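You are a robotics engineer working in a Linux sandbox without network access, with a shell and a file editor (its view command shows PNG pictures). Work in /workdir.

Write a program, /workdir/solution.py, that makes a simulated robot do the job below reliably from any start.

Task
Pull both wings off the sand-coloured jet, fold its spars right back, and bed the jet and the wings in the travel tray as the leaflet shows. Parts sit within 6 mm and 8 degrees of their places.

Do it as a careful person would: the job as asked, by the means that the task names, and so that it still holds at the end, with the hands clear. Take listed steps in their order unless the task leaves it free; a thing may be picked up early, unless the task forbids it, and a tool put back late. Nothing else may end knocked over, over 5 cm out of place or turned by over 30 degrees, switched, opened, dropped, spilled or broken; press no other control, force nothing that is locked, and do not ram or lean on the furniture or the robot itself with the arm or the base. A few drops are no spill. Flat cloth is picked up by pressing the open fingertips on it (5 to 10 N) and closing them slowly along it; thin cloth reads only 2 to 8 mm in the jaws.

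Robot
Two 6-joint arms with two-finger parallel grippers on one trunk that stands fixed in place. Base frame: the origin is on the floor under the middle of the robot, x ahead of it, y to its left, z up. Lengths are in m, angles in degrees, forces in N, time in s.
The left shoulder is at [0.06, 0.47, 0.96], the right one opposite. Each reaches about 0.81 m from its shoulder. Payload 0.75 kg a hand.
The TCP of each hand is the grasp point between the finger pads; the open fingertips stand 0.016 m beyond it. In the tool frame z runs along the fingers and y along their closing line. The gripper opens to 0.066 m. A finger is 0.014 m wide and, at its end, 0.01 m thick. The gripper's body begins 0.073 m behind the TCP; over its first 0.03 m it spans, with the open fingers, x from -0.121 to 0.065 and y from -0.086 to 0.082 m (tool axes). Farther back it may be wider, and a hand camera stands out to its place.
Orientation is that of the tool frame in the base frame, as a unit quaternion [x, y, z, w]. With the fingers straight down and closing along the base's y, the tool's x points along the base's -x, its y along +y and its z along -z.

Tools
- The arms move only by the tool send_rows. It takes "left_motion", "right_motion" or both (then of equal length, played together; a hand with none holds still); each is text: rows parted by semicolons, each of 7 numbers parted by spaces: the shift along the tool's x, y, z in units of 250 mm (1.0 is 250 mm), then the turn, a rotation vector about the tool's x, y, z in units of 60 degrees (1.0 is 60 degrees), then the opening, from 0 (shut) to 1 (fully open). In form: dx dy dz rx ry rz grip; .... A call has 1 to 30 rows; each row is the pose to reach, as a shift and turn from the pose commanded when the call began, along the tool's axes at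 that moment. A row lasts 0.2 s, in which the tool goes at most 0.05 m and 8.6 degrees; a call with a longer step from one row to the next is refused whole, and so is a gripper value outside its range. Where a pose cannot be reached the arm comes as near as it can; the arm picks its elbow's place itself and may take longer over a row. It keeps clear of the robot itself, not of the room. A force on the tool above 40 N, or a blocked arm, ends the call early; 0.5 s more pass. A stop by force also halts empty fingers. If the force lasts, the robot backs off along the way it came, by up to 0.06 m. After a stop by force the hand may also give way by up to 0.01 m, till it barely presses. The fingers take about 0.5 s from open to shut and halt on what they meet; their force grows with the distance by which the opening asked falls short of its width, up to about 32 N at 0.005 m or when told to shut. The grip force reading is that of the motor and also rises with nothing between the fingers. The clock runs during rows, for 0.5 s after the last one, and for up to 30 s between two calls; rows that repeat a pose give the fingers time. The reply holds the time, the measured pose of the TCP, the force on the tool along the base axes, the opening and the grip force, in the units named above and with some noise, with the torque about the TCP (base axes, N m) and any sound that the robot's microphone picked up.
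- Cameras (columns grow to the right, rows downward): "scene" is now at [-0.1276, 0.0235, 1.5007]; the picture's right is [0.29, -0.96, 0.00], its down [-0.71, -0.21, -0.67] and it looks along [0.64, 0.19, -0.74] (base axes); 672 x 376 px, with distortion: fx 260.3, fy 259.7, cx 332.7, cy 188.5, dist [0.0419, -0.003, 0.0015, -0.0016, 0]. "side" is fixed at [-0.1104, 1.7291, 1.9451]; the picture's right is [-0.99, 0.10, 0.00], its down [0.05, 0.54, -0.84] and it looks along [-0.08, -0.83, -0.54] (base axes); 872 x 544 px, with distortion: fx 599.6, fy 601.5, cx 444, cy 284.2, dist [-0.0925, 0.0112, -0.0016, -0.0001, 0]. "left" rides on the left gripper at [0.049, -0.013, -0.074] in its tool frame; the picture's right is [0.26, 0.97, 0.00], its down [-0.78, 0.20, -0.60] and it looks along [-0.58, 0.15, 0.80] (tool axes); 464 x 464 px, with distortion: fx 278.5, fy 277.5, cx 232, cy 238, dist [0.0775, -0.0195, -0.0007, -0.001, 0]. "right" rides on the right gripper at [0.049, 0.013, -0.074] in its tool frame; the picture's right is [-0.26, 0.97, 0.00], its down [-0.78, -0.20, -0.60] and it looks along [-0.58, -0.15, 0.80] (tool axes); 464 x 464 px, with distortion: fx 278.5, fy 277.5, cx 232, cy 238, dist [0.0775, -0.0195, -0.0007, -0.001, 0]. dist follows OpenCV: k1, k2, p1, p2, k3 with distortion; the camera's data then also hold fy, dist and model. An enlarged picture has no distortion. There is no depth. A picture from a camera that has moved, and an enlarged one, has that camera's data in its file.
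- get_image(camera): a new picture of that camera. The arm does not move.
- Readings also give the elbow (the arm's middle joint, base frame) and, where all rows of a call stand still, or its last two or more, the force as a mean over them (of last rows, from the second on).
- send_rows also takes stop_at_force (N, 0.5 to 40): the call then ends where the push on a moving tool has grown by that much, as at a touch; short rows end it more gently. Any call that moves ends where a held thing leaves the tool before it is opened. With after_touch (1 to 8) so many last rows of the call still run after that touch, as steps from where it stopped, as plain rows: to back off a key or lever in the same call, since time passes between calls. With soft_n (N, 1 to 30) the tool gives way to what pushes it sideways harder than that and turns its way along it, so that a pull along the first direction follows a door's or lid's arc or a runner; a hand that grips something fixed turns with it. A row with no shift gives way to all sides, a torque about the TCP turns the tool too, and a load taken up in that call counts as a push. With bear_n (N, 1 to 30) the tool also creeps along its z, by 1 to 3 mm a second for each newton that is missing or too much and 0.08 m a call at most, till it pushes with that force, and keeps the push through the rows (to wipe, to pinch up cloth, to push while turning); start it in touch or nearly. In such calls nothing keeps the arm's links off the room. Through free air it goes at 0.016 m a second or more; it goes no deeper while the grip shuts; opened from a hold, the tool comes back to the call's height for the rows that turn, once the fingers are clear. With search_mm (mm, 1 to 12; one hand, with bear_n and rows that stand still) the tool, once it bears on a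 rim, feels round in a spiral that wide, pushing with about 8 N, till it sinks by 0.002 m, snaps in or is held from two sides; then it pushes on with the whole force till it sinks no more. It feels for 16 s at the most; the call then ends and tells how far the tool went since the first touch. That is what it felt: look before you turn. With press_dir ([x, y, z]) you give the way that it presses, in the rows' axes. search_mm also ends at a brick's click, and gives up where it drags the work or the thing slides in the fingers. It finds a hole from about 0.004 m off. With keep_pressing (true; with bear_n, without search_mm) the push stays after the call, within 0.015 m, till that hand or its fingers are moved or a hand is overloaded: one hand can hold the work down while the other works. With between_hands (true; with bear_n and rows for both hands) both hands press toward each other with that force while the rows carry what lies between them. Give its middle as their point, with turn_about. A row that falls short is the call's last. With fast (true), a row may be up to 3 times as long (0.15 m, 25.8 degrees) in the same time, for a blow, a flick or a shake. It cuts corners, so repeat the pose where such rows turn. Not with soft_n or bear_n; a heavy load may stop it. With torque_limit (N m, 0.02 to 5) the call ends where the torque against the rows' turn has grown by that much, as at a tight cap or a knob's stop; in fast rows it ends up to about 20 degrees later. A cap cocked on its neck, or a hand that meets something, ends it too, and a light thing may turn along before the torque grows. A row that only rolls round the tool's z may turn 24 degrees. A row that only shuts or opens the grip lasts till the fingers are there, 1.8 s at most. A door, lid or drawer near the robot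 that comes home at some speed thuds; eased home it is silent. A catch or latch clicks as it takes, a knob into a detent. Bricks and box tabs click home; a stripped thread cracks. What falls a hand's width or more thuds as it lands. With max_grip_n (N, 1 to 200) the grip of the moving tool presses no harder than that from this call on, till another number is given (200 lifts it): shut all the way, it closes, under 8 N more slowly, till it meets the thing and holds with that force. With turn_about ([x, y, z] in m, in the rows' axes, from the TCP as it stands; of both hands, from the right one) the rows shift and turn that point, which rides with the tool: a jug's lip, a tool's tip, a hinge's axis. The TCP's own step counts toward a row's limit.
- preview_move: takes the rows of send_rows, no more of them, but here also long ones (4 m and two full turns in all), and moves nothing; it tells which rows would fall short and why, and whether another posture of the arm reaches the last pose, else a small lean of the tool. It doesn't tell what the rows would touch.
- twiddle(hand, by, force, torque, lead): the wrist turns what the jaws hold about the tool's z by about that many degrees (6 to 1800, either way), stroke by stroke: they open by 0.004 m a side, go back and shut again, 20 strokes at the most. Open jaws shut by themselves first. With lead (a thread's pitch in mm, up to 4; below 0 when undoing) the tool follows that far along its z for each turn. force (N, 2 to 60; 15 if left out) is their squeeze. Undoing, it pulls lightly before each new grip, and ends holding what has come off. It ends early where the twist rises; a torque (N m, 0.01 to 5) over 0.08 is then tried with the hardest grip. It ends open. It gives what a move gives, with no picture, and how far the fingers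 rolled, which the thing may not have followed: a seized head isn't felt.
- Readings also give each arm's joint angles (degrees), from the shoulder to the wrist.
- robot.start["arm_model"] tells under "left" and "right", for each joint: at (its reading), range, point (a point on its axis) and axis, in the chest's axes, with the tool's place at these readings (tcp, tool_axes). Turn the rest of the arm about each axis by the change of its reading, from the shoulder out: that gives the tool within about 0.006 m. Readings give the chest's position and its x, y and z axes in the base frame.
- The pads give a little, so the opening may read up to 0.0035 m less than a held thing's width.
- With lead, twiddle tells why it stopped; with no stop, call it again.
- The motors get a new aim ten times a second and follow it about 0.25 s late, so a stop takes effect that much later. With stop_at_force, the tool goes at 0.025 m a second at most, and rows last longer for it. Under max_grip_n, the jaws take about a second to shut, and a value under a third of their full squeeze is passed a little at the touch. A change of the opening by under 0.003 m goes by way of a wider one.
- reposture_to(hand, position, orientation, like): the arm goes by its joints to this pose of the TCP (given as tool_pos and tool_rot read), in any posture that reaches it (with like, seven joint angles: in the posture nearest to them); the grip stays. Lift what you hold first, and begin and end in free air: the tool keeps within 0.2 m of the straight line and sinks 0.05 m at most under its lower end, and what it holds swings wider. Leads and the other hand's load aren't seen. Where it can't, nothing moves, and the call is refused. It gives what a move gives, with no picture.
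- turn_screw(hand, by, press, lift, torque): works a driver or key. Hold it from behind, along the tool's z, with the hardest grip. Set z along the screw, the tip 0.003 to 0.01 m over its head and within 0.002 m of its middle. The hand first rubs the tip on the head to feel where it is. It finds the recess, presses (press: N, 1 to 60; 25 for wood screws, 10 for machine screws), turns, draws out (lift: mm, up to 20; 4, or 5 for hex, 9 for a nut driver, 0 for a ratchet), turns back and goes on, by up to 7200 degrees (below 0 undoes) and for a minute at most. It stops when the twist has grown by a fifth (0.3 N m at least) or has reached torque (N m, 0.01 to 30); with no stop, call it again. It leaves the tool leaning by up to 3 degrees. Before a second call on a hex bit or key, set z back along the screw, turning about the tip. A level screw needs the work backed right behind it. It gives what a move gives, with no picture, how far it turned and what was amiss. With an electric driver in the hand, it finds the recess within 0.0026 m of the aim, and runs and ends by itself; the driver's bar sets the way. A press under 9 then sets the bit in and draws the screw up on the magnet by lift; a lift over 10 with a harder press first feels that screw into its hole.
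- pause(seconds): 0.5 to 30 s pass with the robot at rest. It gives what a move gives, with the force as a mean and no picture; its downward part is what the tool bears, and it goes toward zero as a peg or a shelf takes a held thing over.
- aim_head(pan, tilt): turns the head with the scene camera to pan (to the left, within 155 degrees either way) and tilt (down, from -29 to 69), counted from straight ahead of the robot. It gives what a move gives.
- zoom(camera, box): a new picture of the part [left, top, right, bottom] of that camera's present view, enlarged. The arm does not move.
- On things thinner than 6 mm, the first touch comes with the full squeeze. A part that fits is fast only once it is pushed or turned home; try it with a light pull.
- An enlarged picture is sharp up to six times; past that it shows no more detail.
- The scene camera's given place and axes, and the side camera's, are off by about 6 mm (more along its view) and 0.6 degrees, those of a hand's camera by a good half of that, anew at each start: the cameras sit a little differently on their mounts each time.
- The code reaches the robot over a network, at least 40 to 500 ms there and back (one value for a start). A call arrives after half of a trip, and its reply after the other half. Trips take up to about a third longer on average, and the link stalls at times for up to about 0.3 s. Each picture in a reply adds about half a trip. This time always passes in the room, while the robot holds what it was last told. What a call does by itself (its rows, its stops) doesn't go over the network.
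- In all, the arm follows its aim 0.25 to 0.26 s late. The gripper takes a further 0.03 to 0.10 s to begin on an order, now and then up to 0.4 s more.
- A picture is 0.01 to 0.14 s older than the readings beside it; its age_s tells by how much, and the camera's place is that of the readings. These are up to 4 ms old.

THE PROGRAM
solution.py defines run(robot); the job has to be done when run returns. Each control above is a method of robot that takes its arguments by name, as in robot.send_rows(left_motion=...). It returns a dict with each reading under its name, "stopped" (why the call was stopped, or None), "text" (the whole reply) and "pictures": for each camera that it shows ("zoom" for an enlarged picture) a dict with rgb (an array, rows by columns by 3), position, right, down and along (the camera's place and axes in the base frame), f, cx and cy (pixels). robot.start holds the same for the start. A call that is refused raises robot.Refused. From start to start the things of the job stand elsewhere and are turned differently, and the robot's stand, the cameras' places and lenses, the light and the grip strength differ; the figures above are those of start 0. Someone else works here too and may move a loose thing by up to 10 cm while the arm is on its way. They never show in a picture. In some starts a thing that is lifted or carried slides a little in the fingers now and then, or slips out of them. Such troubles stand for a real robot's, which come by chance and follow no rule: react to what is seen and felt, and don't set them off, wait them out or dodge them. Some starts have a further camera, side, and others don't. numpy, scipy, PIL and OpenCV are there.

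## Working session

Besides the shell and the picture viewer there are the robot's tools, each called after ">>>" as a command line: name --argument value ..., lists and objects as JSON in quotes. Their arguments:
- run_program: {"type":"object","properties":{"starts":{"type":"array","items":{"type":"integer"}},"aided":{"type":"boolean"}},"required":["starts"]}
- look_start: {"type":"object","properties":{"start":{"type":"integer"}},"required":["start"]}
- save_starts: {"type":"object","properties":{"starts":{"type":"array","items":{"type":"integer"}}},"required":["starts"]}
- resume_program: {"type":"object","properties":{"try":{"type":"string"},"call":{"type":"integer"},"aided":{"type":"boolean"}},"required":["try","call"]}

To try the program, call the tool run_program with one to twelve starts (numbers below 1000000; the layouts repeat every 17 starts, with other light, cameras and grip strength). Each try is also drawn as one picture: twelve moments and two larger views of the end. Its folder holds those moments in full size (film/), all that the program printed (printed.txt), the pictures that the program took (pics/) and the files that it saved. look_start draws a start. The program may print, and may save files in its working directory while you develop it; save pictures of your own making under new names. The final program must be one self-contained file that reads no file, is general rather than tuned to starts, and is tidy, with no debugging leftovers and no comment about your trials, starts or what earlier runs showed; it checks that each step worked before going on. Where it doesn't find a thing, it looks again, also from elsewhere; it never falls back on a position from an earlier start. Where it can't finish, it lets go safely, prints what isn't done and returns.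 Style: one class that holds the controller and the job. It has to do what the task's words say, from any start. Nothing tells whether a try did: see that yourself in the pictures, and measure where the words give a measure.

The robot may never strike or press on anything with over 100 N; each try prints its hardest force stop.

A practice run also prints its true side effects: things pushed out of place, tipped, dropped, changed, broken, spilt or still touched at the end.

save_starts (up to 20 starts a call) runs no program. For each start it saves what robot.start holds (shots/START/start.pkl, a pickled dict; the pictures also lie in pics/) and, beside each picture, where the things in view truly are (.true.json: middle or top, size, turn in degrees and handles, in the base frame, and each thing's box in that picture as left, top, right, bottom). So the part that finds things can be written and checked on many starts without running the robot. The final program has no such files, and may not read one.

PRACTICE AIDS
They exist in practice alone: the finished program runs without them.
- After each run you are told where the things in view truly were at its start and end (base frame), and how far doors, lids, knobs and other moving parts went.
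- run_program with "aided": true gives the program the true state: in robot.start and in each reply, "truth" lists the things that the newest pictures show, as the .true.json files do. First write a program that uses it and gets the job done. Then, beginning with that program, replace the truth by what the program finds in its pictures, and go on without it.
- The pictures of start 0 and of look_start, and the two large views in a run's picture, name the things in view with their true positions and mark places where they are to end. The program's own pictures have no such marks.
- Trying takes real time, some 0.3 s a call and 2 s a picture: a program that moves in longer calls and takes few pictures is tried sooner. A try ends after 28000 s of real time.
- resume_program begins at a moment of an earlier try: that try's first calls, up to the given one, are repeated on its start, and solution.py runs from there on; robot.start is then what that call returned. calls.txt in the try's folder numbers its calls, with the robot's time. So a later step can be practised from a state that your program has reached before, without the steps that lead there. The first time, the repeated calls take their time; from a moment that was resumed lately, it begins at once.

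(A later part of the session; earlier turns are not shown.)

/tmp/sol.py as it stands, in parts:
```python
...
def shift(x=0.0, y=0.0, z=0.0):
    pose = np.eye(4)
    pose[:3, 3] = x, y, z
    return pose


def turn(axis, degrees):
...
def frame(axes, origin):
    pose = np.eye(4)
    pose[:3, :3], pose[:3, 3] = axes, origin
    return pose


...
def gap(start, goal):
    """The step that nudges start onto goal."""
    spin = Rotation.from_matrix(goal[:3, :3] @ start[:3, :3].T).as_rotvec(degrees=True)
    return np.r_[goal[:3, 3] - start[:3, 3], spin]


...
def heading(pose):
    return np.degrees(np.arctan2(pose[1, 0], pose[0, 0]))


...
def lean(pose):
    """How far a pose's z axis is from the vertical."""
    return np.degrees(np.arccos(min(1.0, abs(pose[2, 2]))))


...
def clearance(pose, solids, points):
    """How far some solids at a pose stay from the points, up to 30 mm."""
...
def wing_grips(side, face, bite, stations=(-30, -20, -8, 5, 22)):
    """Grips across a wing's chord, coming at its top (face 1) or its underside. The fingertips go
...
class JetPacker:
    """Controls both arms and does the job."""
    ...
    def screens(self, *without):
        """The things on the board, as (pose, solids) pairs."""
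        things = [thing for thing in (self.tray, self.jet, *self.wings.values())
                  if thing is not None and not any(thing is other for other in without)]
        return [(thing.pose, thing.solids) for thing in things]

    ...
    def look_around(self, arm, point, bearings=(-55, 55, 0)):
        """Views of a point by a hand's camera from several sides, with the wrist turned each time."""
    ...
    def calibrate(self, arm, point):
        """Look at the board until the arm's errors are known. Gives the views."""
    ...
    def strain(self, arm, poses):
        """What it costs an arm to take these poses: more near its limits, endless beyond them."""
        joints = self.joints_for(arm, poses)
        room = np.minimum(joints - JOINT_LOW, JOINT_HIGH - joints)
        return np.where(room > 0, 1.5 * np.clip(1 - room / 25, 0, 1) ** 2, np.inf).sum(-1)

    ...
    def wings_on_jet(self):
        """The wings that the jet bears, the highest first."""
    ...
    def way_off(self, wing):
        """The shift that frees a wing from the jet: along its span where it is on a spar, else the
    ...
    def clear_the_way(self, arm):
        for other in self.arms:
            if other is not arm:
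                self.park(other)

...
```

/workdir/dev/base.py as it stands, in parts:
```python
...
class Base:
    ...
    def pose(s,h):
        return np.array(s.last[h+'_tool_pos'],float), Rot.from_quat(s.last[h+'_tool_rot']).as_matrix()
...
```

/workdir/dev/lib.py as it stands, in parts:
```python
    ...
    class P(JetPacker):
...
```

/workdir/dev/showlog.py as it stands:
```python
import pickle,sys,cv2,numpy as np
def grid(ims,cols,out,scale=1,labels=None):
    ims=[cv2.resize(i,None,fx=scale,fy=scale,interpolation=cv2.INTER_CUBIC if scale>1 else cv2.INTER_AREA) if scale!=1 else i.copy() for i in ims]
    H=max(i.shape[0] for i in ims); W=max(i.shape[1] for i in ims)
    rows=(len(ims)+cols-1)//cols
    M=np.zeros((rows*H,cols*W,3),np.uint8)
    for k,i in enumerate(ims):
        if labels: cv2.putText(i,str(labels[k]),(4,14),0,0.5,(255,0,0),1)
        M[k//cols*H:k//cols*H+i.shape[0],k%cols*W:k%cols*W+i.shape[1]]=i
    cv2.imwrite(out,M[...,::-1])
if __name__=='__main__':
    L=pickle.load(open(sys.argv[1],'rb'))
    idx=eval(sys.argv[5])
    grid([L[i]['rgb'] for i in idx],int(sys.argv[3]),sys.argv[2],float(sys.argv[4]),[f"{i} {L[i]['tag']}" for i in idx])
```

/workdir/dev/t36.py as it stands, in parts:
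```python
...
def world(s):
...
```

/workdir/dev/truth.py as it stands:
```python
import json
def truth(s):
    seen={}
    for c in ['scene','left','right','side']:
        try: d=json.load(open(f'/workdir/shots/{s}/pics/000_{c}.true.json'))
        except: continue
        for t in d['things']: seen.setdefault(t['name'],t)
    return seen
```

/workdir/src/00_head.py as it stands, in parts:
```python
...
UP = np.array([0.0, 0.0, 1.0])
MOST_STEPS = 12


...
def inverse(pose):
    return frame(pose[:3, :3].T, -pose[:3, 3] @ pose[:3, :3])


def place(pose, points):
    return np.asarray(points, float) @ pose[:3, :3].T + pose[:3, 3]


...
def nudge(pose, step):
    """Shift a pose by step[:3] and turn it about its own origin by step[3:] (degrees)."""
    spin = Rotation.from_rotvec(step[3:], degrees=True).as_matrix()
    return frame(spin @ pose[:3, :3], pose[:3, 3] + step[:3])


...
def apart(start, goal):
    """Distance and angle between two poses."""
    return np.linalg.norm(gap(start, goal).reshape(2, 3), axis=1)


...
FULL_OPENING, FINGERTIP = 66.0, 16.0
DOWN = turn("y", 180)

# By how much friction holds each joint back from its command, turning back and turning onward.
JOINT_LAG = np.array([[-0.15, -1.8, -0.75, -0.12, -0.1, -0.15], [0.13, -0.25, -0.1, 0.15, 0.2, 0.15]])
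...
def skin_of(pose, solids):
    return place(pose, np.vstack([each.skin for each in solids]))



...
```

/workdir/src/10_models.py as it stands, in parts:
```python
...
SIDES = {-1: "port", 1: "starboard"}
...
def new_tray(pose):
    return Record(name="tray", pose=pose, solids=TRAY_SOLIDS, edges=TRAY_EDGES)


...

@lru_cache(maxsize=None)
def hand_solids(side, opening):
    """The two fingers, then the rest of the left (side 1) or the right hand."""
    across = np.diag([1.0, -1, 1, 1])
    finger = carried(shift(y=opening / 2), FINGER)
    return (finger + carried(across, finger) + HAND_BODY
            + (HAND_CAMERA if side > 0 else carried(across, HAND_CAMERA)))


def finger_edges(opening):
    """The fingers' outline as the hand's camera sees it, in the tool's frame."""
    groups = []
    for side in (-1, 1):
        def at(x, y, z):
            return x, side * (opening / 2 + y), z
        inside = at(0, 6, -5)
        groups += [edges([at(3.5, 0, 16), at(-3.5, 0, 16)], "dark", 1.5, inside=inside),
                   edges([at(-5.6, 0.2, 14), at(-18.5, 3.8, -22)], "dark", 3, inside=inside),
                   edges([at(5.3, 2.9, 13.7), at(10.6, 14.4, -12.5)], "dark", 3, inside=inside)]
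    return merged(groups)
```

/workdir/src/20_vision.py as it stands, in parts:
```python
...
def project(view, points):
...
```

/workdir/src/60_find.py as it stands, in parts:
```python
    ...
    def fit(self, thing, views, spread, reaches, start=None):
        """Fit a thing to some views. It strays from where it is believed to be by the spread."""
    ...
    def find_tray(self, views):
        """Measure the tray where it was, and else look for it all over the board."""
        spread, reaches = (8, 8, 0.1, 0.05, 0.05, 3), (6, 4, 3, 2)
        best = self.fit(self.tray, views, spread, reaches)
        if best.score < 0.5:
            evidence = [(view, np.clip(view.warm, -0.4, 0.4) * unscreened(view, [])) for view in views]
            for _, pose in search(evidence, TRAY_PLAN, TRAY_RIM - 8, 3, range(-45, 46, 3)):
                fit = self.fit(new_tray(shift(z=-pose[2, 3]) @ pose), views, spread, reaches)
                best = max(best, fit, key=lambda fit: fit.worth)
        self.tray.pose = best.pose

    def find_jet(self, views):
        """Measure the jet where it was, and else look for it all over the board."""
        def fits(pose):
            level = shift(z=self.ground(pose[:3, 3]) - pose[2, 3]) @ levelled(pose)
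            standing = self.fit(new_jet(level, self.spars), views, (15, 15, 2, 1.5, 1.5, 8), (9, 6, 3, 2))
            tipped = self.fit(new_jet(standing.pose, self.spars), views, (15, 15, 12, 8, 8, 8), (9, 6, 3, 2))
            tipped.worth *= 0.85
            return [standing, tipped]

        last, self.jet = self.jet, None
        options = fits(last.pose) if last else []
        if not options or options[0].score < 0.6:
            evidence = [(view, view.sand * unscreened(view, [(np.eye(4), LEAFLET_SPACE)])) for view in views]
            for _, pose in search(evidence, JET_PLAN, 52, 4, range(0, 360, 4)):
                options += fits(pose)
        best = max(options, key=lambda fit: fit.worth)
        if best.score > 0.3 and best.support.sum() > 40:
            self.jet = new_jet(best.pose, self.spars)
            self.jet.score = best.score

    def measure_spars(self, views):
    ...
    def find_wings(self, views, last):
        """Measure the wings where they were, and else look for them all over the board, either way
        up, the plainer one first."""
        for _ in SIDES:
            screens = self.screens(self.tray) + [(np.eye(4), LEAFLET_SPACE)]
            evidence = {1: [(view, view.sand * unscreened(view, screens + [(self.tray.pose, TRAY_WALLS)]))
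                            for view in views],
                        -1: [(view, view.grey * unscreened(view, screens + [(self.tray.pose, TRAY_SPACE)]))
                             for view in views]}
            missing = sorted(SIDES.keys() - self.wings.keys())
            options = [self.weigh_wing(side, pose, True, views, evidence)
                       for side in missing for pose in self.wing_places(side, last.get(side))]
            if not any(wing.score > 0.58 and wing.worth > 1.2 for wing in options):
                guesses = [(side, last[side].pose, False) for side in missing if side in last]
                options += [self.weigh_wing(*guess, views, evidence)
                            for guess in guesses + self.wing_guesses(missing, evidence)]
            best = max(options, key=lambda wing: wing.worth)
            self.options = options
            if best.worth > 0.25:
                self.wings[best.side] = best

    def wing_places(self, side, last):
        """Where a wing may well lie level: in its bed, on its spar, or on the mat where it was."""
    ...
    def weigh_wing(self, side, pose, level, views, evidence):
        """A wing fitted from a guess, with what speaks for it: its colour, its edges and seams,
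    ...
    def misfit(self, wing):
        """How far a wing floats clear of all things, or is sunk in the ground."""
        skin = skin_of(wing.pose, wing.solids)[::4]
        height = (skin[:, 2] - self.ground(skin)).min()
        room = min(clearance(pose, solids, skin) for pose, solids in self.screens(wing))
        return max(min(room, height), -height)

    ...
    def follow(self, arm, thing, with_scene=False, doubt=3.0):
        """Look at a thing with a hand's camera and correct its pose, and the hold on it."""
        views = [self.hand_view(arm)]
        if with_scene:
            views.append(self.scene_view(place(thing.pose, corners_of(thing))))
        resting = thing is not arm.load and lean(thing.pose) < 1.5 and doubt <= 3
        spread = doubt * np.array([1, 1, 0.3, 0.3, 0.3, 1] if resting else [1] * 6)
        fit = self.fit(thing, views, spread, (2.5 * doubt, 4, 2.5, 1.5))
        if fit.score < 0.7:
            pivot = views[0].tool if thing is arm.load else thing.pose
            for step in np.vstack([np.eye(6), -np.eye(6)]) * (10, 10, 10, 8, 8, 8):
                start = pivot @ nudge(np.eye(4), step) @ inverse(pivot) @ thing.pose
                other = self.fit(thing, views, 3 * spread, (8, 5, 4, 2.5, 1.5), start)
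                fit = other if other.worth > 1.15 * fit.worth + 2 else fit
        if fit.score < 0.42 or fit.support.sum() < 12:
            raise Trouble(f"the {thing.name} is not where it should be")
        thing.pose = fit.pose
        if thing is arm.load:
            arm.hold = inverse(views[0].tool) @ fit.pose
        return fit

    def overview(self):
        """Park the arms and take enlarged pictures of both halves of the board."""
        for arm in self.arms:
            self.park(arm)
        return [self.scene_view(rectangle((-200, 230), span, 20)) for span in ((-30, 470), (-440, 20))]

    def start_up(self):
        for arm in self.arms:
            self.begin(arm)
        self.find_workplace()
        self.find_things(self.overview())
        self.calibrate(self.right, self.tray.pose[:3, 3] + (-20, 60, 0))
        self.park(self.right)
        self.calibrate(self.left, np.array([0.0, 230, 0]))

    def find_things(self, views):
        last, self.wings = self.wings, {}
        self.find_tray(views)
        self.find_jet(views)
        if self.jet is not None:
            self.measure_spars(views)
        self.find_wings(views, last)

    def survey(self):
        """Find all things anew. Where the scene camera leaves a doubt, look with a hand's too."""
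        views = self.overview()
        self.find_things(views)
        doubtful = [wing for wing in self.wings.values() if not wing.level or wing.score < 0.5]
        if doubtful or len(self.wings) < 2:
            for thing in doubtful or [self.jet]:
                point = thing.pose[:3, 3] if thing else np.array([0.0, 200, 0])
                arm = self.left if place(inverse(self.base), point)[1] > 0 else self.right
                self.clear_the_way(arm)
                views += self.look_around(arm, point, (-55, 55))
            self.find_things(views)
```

```bash
cd /workdir && python3 - <<'E'
p='/workdir/src/60_find.py'; s=open(p).read()
s=s.replace("spread, reaches = (8, 8, 0.1, 0.05, 0.05, 3), (6, 4, 3, 2)","spread, reaches = (60, 60, 0.1, 0.05, 0.05, 20), (6, 4, 3, 2)")
s=s.replace("fit = self.fit(new_tray(shift(z=-pose[2, 3]) @ pose), views, spread, reaches)","fit = self.fit(self.tray, views, spread, reaches, shift(z=-pose[2, 3]) @ pose)")
open(p,'w').write(s)
E
cat > dev/t23.py <<'E'
from lib import *
C=pickle.load(open('/tmp/c9.pkl','rb'))
def tp(c,name):
    t=[v for k,v in c['truth'].items() if name in k][0]; p=np.array(t['centre'])*1e3-c['B']
    if name=='jet': p[2]-=50
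    return shift(*p)@turn('z',t['yaw']+90),t['tilt']
np.set_printoptions(precision=1)
ims=[]; found={}
for s,c in C.items():
  p=JetPacker.__new__(JetPacker); p.tray=new_tray(shift(-20,-215)); p.jet=None; p.wings={}; p.spars={-1:0.,1:0.}
  for V in (c['views'][1:3],c['views'][1:3]+[v for v,k in zip(c['views'],c['cams']) if k=='left' and v.sure][:2]):
    if len(V)==2 and p.jet is not None: continue
    t=time.time(); p.find_things(V); J,tl=tp(c,'jet')
    print(s,len(V),'jet %.2f'%p.jet.score,gap(J,p.jet.pose),tl,[float(x) for x in p.spars.values()],'%.1fs'%(time.time()-t),p.tray.pose[:2,3])
    for side,w in p.wings.items():
        W,tl=tp(c,w.name); print('     ',w.name[:4],'worth %.2f score %.2f'%(w.worth,w.score),w.level,w.pose[:3,3]-W[:3,3],'yaw %.0f/%.0f tilt %.0f/%d'%(heading(w.pose),heading(W),lean(w.pose),tl),'up' if w.pose[2,2]>0 else 'DOWN','mis %.1f'%p.misfit(w))
    if len(p.wings)==2 and all(w.level and w.score>.5 for w in p.wings.values()): break
  found[s]=dict(jet=p.jet.pose,wings={k:w.pose for k,w in p.wings.items()})
pickle.dump(found,open('found9.pkl','wb'))
E
cd dev && time python3 t23.py
```

```text
0 2 jet 0.94 [ 0.3 -0.  -0.7  0.  -0.2  0.3] 0 [0.0, -0.5] 6.6s [ -20.2 -215. ]
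      port worth 5.00 score 0.92 True [ 0.   0.5 -0.4] yaw -7/-7 tilt 0/0 up mis 0.1
      star worth 2.55 score 0.81 False [ 52.5   7.6 -40.5] yaw 1/0 tilt 5/3 up mis 1.4
0 4 jet 0.92 [-0.1  0.  -0.3  0.  -0.2  0.4] 0 [0.0, -0.5] 3.7s [ -20.1 -215. ]
      port worth 9.45 score 0.84 True [-0.2  0.5 -0.4] yaw -7/-7 tilt 0/0 up mis 0.0
      star worth 4.45 score 0.75 False [ 1.  -0.   0.6] yaw -0/0 tilt 3/3 up mis -5.1
1 2 jet 0.87 [ 0.6  0.1 -0.3 -0.1 -0.1 -0.1] 0 [-0.5, 0.0] 5.8s [ -20.1 -215. ]
      port worth 4.59 score 0.90 True [-0.   0.8 -0.5] yaw -0/0 tilt 0/0 up mis 0.1
      star worth 3.05 score 0.81 False [-7.3 -0.9  8.6] yaw 2/2 tilt 8/8 up mis 2.6
1 3 jet 0.84 [ 0.6  0.2 -0.3 -0.1 -0.1 -0.1] 0 [-0.5, 0.0] 3.7s [ -20.1 -215. ]
      port worth 6.87 score 0.87 True [-0.1  0.8 -0.4] yaw -0/0 tilt 0/0 up mis 0.0
      star worth 3.89 score 0.75 False [0.7 0.3 0.5] yaw 2/2 tilt 8/8 up mis -1.4
2 2 jet 0.94 [-0.1 -0.3 -0.4  0.  -0.2 -0.5] 0 [0.0, 0.0] 6.5s [ -20.3 -214.9]
      port worth 3.91 score 0.89 True [-0.2  0.4 -0.5] yaw -6/-6 tilt 0/0 up mis 0.1
      star worth 3.69 score 0.83 True [ 0.8 -0.  -0.5] yaw 1/1 tilt 0/0 up mis 0.1
3 2 jet 0.83 [-0.5  0.3 -0.5  0.1 -0.2 -0.1] 0 [0.0, 0.0] 6.1s [ -20.3 -215.1]
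      star worth 3.37 score 0.77 True [ 1.8  0.5 -0.5] yaw 3/3 tilt 0/0 up mis 0.1
      port worth 1.96 score 0.82 False [ 7.6  1.1 -9.3] yaw 1/0 tilt 4/13 up mis -1.6
3 3 jet 0.81 [-0.9  0.4 -0.   0.1 -0.1 -0.1] 0 [0.0, 0.0] 3.7s [ -20.3 -215.1]
      star worth 4.80 score 0.71 True [ 1.9  0.4 -0.4] yaw 3/3 tilt 0/0 up mis 0.0
      port worth 3.03 score 0.77 False [ 2.3  0.5 -4.5] yaw 1/0 tilt 10/13 up mis -0.6
5 2 jet 0.91 [ 0.6  0.2 -0.  -0.3 -0.2  0.2] 0 [-0.5, 0.0] 6.7s [ -20.4 -214.8]
      port worth 4.81 score 0.90 True [-0.1  0.7 -0.4] yaw -0/0 tilt 0/0 up mis 0.1
      star worth 3.56 score 0.82 False [-26.2  -4.1  24.2] yaw 0/0 tilt 8/7 up mis 2.2
5 4 jet 0.86 [ 1.1  0.8 -0.6 -0.3 -0.2  0.1] 0 [-0.5, 0.0] 5.1s [ -20.3 -214.9]
      port worth 9.01 score 0.81 True [-0.2  0.8 -0.5] yaw -0/0 tilt 0/0 up mis 0.1
      star worth 7.44 score 0.78 False [ 2.2  0.8 -0.3] yaw -0/0 tilt 7/7 up mis 0.6
7 2 jet 0.94 [-0.8  0.3 -0.1 -0.1 -0.3 -0.3] 0 [0.0, 0.5] 7.3s [ -20.3 -214.8]
      port worth 4.56 score 0.86 True [-0.6  0.4 -0.4] yaw 9/10 tilt 0/0 up mis 0.0
      star worth 3.94 score 0.79 False [ 5.   7.  50.2] yaw -9/119 tilt 10/180 up mis -1.4
7 4 jet 0.92 [-0.8  0.8 -0.1  0.1 -0.3 -0.2] 0 [-0.5, 1.0] 4.7s [ -20.3 -214.8]
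      port worth 8.69 score 0.78 True [-0.6  0.7 -0.4] yaw 9/10 tilt 0/0 up mis 0.0
      star worth 0.56 score 0.43 True [-32.8  57.   -0.5] yaw -61/119 tilt 0/180 DOWN mis 0.0
9 2 jet 0.92 [-0.5 -0.5  0.5 -0.1 -0.5 -0. ] 0 [0.5, -0.5] 6.8s [ -20. -215.]
      port worth 5.29 score 0.88 True [-0.4  0.3 -0.4] yaw 6/6 tilt 0/0 up mis 0.1
      star worth 2.93 score 0.71 True [ 1.8  1.2 -0.5] yaw -42/-42 tilt 0/0 up mis 0.1
11 2 jet 0.91 [ 0.4 -0.1 -0.6  0.  -0.  -0.3] 0 [-0.5, 0.0] 6.4s [ -20.2 -215. ]
      port worth 4.25 score 0.91 True [ 0.5  0.7 -0.5] yaw 1/1 tilt 0/0 up mis 0.1
      star worth 1.71 score 0.79 False [-4.5  0.4  5.2] yaw -0/0 tilt 5/3 up mis -1.7
12 2 jet 0.96 [ 0.3  0.1 -1.   0.1 -0.2  0.2] 0 [0.0, -0.5] 7.2s [ -20.3 -214.9]
      star worth 4.03 score 0.91 True [ 1.3 -0.1 -0.5] yaw -0/0 tilt 0/0 up mis 0.1
      port worth 3.50 score 0.98 True [-0.1  1.1 -0.5] yaw 44/-136 tilt 0/180 DOWN mis 0.1
13 2 jet 0.95 [-5.6 -2.   2.  -1.8  3.4 -0.3] 4 [0.0, -0.5] 6.7s [ -20.4 -214.8]
      port worth 4.81 score 0.89 True [-0.2  0.8 -0.5] yaw -0/0 tilt 0/0 up mis 0.1
      star worth 3.61 score 0.87 False [-9.7 -1.2  9.9] yaw 10/10 tilt 22/22 up mis -1.6
13 4 jet 0.90 [-5.4 -2.   2.  -1.7  3.4 -0.3] 4 [0.0, -0.5] 7.4s [ -20.4 -214.8]
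      port worth 9.12 score 0.80 True [-0.3  0.7 -0.4] yaw -0/0 tilt 0/0 up mis 0.0
      star worth 6.30 score 0.80 False [-3.5 -0.1  3.4] yaw 10/10 tilt 22/22 up mis -4.0
14 2 jet 0.97 [ 0.1  0.6 -0.7  0.  -0.1 -0.3] 0 [0.0, -1.0] 10.9s [ -20.1 -215.1]
      port worth 4.81 score 0.88 True [-0.1  0.5 -0.4] yaw -21/-21 tilt 0/0 up mis 0.1
      star worth 1.92 score 0.58 False [-12.6  11.4   4.9] yaw -22/-7 tilt 10/24 up mis -14.8
14 4 jet 0.91 [-0.5  0.3 -0.1 -0.1 -0.2 -0.3] 0 [0.0, -1.0] 6.2s [ -20.1 -215.1]
      port worth 8.55 score 0.79 True [-0.4  0.4 -0.3] yaw -21/-21 tilt 0/0 up mis 0.1
      star worth 3.45 score 0.50 False [-2.5  7.8 -7.9] yaw -11/-7 tilt 15/24 up mis -2.7
15 2 jet 0.88 [-0.4  0.6 -0.3  0.2 -0.3  0.4] 0 [-0.5, 3.0] 8.3s [ -20.5 -214.9]
      star worth 4.06 score 0.81 False [0.3 0.1 0.8] yaw 7/8 tilt 11/12 up mis -1.8
      port worth 2.52 score 0.86 False [ 15.3   1.  -20.6] yaw 17/17 tilt 4/3 up mis -12.3
real	2m1.574s
user	1m59.553s
sys	0m1.846s
```

```bash
cd /workdir && python3 - <<'E'
p='/workdir/src/60_find.py'; s=open(p).read()
s=s.replace("""            best = max(options, key=lambda wing: wing.worth)
            self.options = options
""","""            best = max(options, key=lambda wing: wing.worth)
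            for _ in range(2):
                if not best.level and best.score < 0.72:
                    best = max([best] + [self.weigh_wing(best.side, nudge(best.pose, step), False, views, evidence)
                                         for step in JOLTS], key=lambda wing: wing.worth)
""")
s=s.replace("for step in np.vstack([np.eye(6), -np.eye(6)]) * (10, 10, 10, 8, 8, 8):","for step in JOLTS:")
s=s.replace("            self.jet.score = best.score\n","")
s=s.replace("""        self.calibrate(self.left, np.array([0.0, 230, 0]))
""","""        return self.calibrate(self.left, np.array([0.0, 230, 0]))
""")
s=s[:s.index("    def survey(self):")]+'''    def survey(self, views=()):
        """Find all things anew. The scene camera cannot tell how high a wing lies, so a hand's
        camera looks too unless the wing lies level where it was believed to be."""
        last, views = self.wings, self.overview() + list(views)
        self.find_things(views)
        doubtful = [wing for side, wing in self.wings.items() if not wing.level or wing.score < 0.5
                    or side not in last or apart(last[side].pose, wing.pose)[0] > 8]
        if self.jet is None or len(self.wings) < 2 or lean(self.jet.pose) > 6:
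            doubtful.append(self.jet)
        views = views[:2]
        for thing in doubtful:
            point = np.array([0.0, 200, 0]) if thing is None else thing.pose[:3, 3]
            arm = self.left if place(inverse(self.base), point)[1] > 0 else self.right
            self.clear_the_way(arm)
            views += self.look_around(arm, point, (-55, 55))
        if doubtful:
            self.find_things(views)
'''
open(p,'w').write(s)
p='/workdir/src/00_head.py'; s=open(p).read()
s=s.replace("MOST_STEPS = 12","MOST_STEPS = 12\nJOLTS = np.vstack([np.eye(6), -np.eye(6)]) * (10, 10, 10, 10, 10, 8)")
s=s.replace("""    return place(pose, np.vstack([each.skin for each in solids]))

""","""    return place(pose, np.vstack([each.skin for each in solids]))
""")
s=s.replace("DOWN = turn(\"y\", 180)\n","DOWN = turn(\"y\", 180)\nSTAND_FRONT, STAND_TOP = 174.0, 844.0\n")
open(p,'w').write(s)
p='/workdir/src/10_models.py'; s=open(p).read()
s=s.replace('''def finger_edges(opening):''','''@lru_cache(maxsize=None)
def hand_points(side, opening):
    solids = hand_solids(side, opening)
    return np.vstack([each.corners for each in solids] + [skin_of(np.eye(4), solids)[::25]])


def finger_edges(opening):''')
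open(p,'w').write(s)
E
sed -i 's/^JOLTS/JOLTS/' src/00_head.py; sed -i 's/%p.jet.score/%0/' dev/t23.py; cd dev; python3 - <<'E'
s=open('t23.py').read()
s=s.replace("for s,c in C.items():","for s,c in C.items():\n  if len(sys.argv)>1 and str(s) not in sys.argv: continue")
s=s.replace("if k=='left' and v.sure][:2]","if k!='scene' and v.sure][:3]").replace("found={}","found=pickle.load(open('found9.pkl','rb'))")
open('t23.py','w').write(s)
E
python3 t23.py 14 15 11 3
```

```text
3 2 jet 0.00 [-0.5  0.3 -0.5  0.1 -0.2 -0.1] 0 [0.0, 0.0] 9.7s [ -20.3 -215.1]
      star worth 3.37 score 0.77 True [ 1.8  0.5 -0.5] yaw 3/3 tilt 0/0 up mis 0.1
      port worth 1.96 score 0.82 False [ 7.6  1.1 -9.3] yaw 1/0 tilt 4/13 up mis -1.6
3 5 jet 0.00 [-0.9  0.3 -0.   0.  -0.2 -0.1] 0 [0.0, 0.0] 7.9s [ -20. -215.]
      star worth 6.46 score 0.71 True [ 1.7  0.5 -0.3] yaw 3/3 tilt 0/0 up mis 0.1
      port worth 3.03 score 0.77 False [ 2.3  0.5 -4.5] yaw 1/0 tilt 10/13 up mis -0.7
11 2 jet 0.00 [ 0.4 -0.1 -0.6  0.  -0.  -0.3] 0 [-0.5, 0.0] 6.9s [ -20.2 -215. ]
      port worth 4.25 score 0.91 True [ 0.5  0.7 -0.5] yaw 1/1 tilt 0/0 up mis 0.1
      star worth 1.71 score 0.79 False [-4.5  0.4  5.2] yaw -0/0 tilt 5/3 up mis -1.7
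11 4 jet 0.00 [ 0.5 -0.  -0.8  0.  -0.1 -0.3] 0 [-0.5, 0.0] 3.2s [ -20. -215.]
      port worth 4.26 score 0.91 True [ 0.6  0.7 -0.5] yaw 1/1 tilt 0/0 up mis 0.1
      star worth 2.52 score 0.77 False [0.4 1.2 0.7] yaw -0/0 tilt 4/3 up mis -0.8
14 2 jet 0.00 [ 0.1  0.6 -0.7  0.  -0.1 -0.3] 0 [0.0, -1.0] 9.7s [ -20.1 -215.1]
      port worth 4.81 score 0.88 True [-0.1  0.5 -0.4] yaw -21/-21 tilt 0/0 up mis 0.1
      star worth 4.17 score 0.86 False [-4.6 -0.1  5.8] yaw -3/-7 tilt 24/24 up mis 0.7
14 5 jet 0.00 [-0.4  0.4 -0.1 -0.  -0.2 -0.3] 0 [0.0, -1.0] 5.3s [ -20. -215.]
      port worth 8.55 score 0.79 True [-0.4  0.4 -0.3] yaw -21/-21 tilt 0/0 up mis 0.1
      star worth 9.23 score 0.73 False [1.1 0.5 1.1] yaw -2/-7 tilt 25/24 up mis -0.5
15 2 jet 0.00 [-0.4  0.6 -0.3  0.2 -0.3  0.4] 0 [-0.5, 3.0] 6.3s [ -20.5 -214.9]
      star worth 4.06 score 0.81 False [0.3 0.1 0.8] yaw 7/8 tilt 11/12 up mis -1.8
      port worth 2.52 score 0.86 False [ 15.3   1.  -20.6] yaw 17/17 tilt 4/3 up mis -12.3
15 4 jet 0.00 [-0.7  0.5  0.1  0.1 -0.4  0.4] 0 [-0.5, 3.0] 5.5s [ -20. -215.]
      star worth 5.69 score 0.77 False [-0.9 -0.   1.9] yaw 7/8 tilt 11/12 up mis -1.6
      port worth 2.54 score 0.86 False [ 13.4   0.9 -18. ] yaw 17/17 tilt 4/3 up mis -12.8
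```

```bash
cd /workdir && sed -i 's/return max(min(room, height), -height)/return max(min(room, height), -height, -room - 4)/; s/How far a wing floats clear of all things, or is sunk in the ground./How far a wing floats clear of all things, or is sunk in them./' src/60_find.py && cd dev && cat > t41.py <<'E'
from lib import *
C=pickle.load(open('/tmp/c9.pkl','rb')); ims=[]; lab=[]
for s in (0,1,3,7,11,15,13,14):
    c=C[s]; v=c['views'][1]; t=c['truth']['sand-coloured jet']; P=np.array(t['centre'])*1e3-c['B']; u=project(v,P[None]+[[0,-50,0]])[0].astype(int)
    im=v.rgb[max(0,u[1]-110):u[1]+110,max(0,u[0]-130):u[0]+130].astype(np.uint8); ims.append(cv2.resize(im,None,fx=1.4,fy=1.4,interpolation=cv2.INTER_CUBIC)); lab.append(s)
grid(ims,4,'../v/a.png',labels=lab)
E
python3 t41.py
```

```text
(no output)
```

View /workdir/v/a.png

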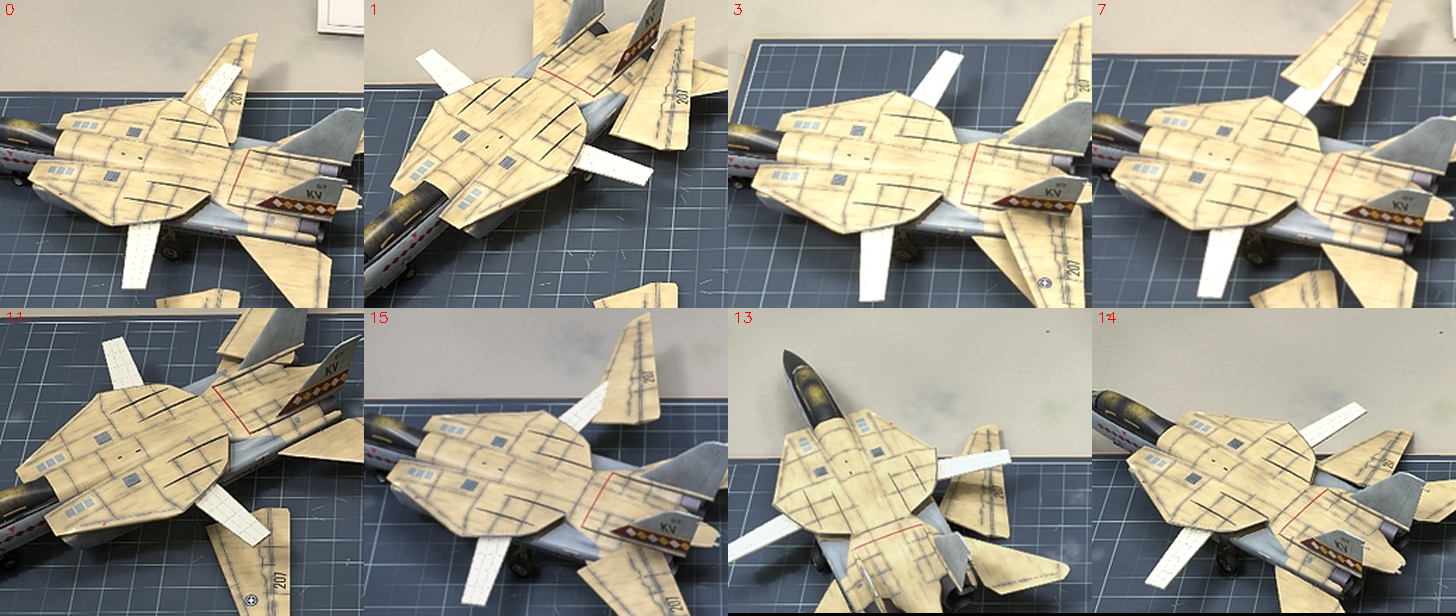

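```bash
cd /workdir/dev && python3 - <<'E'
s=open('t36.py').read()
s=s.replace("    return p\ndef show","""    F=pickle.load(open('found9.pkl','rb')).get(s%17)
    if F:
        if s%17==13: p.jet.pose=F['jet']
        for side,w in p.wings.items():
            if s%17==7 and side==1: continue
            t=T[f'sand-coloured {SIDES[side]} wing']
            if 1<t['tilt']<90: w.pose=frame(F['wings'][side][:3,:3],w.pose[:3,3]-(0,0,0.4))
            elif w.pose[2,3]<4: w.pose[2,3]=2.5
        if s%17==7: p.wings[1].pose=frame(F['wings'][1][:3,:3],p.wings[1].pose[:3,3]) if s!=7 else shift(111,123,2.5)@turn('z',-61)@turn('x',180)
    return p
def show""")
open('t36.py','w').write(s)
E
cat > t42.py <<'E'
from t36 import *
np.set_printoptions(precision=1)
for s in (1,3,11,15,0,14):
  p=world(s)
  for w in p.wings_on_jet():
    obs=np.vstack([skin_of(*x) for x in p.screens(w)]); print(s,w.name,(inverse(p.jet.pose)@w.pose)[:3,3],'way',p.way_off(w))
    for st in (-44,-30,-20,-8,5,22,34,46):
        res=[]
        for g in wing_grips(w.side,1,4,[st]):
            T=w.pose@g.pose; hs=hand_solids(1,round(min(66,g.width+12)))
            c=min(min(clearance(T@shift(z=-b),hs[:2],obs),clearance(T@shift(z=-b),hs[2:],obs)-3) for b in (0,12,30))
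            res.append((c,g.key[2:],float(p.strain(p.left,T))))
        ok=[r for r in res if np.isfinite(r[2])]
        print('   st',st,'any %.1f'%max(res)[0],max(res)[1],'| reachable',('%.1f'%max(ok)[0],max(ok)[1]) if ok else None)
E
python3 t42.py
```

```text
1 starboard wing [ -52.6 -139.4   41.6] way [-18.8 -15.8  20.6]
   st -44 any -5.2 (-15, -1) | reachable ('-5.3', (25, 1))
   st -30 any -5.4 (10, 1) | reachable ('-5.4', (10, 1))
   st -20 any -5.0 (18, 1) | reachable ('-5.0', (18, 1))
   st -8 any -4.8 (40, 1) | reachable ('-4.8', (40, 1))
   st 5 any -5.9 (47, -1) | reachable ('-5.9', (47, -1))
   st 22 any -3.7 (-30, 1) | reachable ('-8.9', (47, 1))
   st 34 any -2.2 (-30, 1) | reachable ('-9.7', (25, 1))
   st 46 any 0.6 (-30, 1) | reachable ('-10.9', (25, 1))
3 port wing [ -83.1 -163.2   57.6] way [-67.9   0.    3.6]
   st -44 any 4.5 (0, 1) | reachable ('4.5', (0, 1))
   st -30 any 5.7 (-30, -1) | reachable ('5.7', (-30, -1))
   st -20 any 11.8 (-30, -1) | reachable ('11.8', (-30, -1))
   st -8 any 13.1 (-15, -1) | reachable ('13.1', (-15, -1))
   st 5 any 13.2 (-15, 1) | reachable ('13.2', (-15, 1))
   st 22 any 16.6 (-15, 1) | reachable ('16.6', (-15, 1))
   st 34 any 20.9 (-30, 1) | reachable ('20.9', (-30, 1))
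   st 46 any 27.0 (-30, 1) | reachable ('27.0', (-30, 1))
11 starboard wing [  85.6 -173.5   43.6] way [67.3 56.5  4.6]
   st -44 any -1.4 (33, 1) | reachable ('-1.4', (33, 1))
   st -30 any -0.2 (-30, 1) | reachable ('-4.1', (47, 1))
   st -20 any 5.4 (-30, 1) | reachable ('-6.5', (47, 1))
   st -8 any 3.0 (-30, 1) | reachable ('-10.8', (47, 1))
   st 5 any 0.8 (-30, 1) | reachable ('-13.2', (40, 1))
   st 22 any 2.5 (-30, 1) | reachable ('-13.1', (33, 1))
   st 34 any 8.6 (-30, 1) | reachable ('-12.1', (40, 1))
   st 46 any 18.7 (-15, -1) | reachable ('-8.7', (40, -1))
15 port wing [ -87.8 -167.6   49.6] way [-30.6  25.7   2.1]
   st -44 any -1.9 (47, -1) | reachable ('-3.0', (25, 1))
   st -30 any -6.3 (47, -1) | reachable ('-7.0', (33, 1))
   st -20 any 1.5 (-30, -1) | reachable ('1.5', (-30, -1))
   st -8 any 8.3 (-30, 1) | reachable ('8.3', (-30, 1))
   st 5 any 5.4 (-15, 1) | reachable ('5.4', (-15, 1))
   st 22 any 7.1 (-15, 1) | reachable ('7.1', (-15, 1))
   st 34 any 13.2 (-30, 1) | reachable ('13.2', (-30, 1))
   st 46 any 19.3 (-30, 1) | reachable ('19.3', (-30, 1))
15 starboard wing [133.1 -53.9  45.6] way [71.8 -5.3 -0. ]
   st -44 any -4.7 (-30, 1) | reachable ('-5.5', (33, 1))
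   st -30 any 0.4 (-30, 1) | reachable ('-4.7', (33, 1))
   st -20 any 3.8 (-30, 1) | reachable ('-1.5', (33, 1))
   st -8 any 6.8 (-30, 1) | reachable ('0.1', (40, 1))
   st 5 any 11.9 (-30, -1) | reachable ('1.1', (47, 1))
   st 22 any 27.0 (-15, 1) | reachable None
   st 34 any 27.0 (18, 1) | reachable None
   st 46 any 27.0 (25, 1) | reachable None
0 starboard wing [ 94.6 -41.2  43.6] way [109.6 -23.   -0. ]
   st -44 any -4.7 (25, 1) | reachable ('-4.7', (25, 1))
   st -30 any -4.7 (-30, 1) | reachable ('-5.3', (25, 1))
   st -20 any 2.2 (-30, 1) | reachable ('-2.7', (18, 1))
   st -8 any 12.9 (-15, 1) | reachable ('5.5', (18, 1))
   st 5 any 13.0 (-15, 1) | reachable ('11.7', (25, 1))
   st 22 any 9.1 (10, 1) | reachable ('9.1', (33, 1))
   st 34 any 9.3 (-30, -1) | reachable ('6.1', (40, 1))
   st 46 any 18.0 (-30, -1) | reachable ('5.3', (33, 1))
14 starboard wing [ 97.6 -71.4  19.6] way [ 16.9 -29.2  28.3]
   st -44 any -5.9 (0, -1) | reachable ('-6.1', (40, 1))
   st -30 any -6.5 (10, 1) | reachable ('-6.6', (47, 1))
   st -20 any -7.0 (33, 1) | reachable ('-7.2', (47, 1))
   st -8 any -7.6 (33, 1) | reachable ('-8.5', (47, 1))
   st 5 any -4.4 (-30, 1) | reachable None
   st 22 any 9.7 (-30, 1) | reachable None
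   st 34 any 21.6 (-30, 1) | reachable None
   st 46 any 27.0 (-30, 1) | reachable None
```

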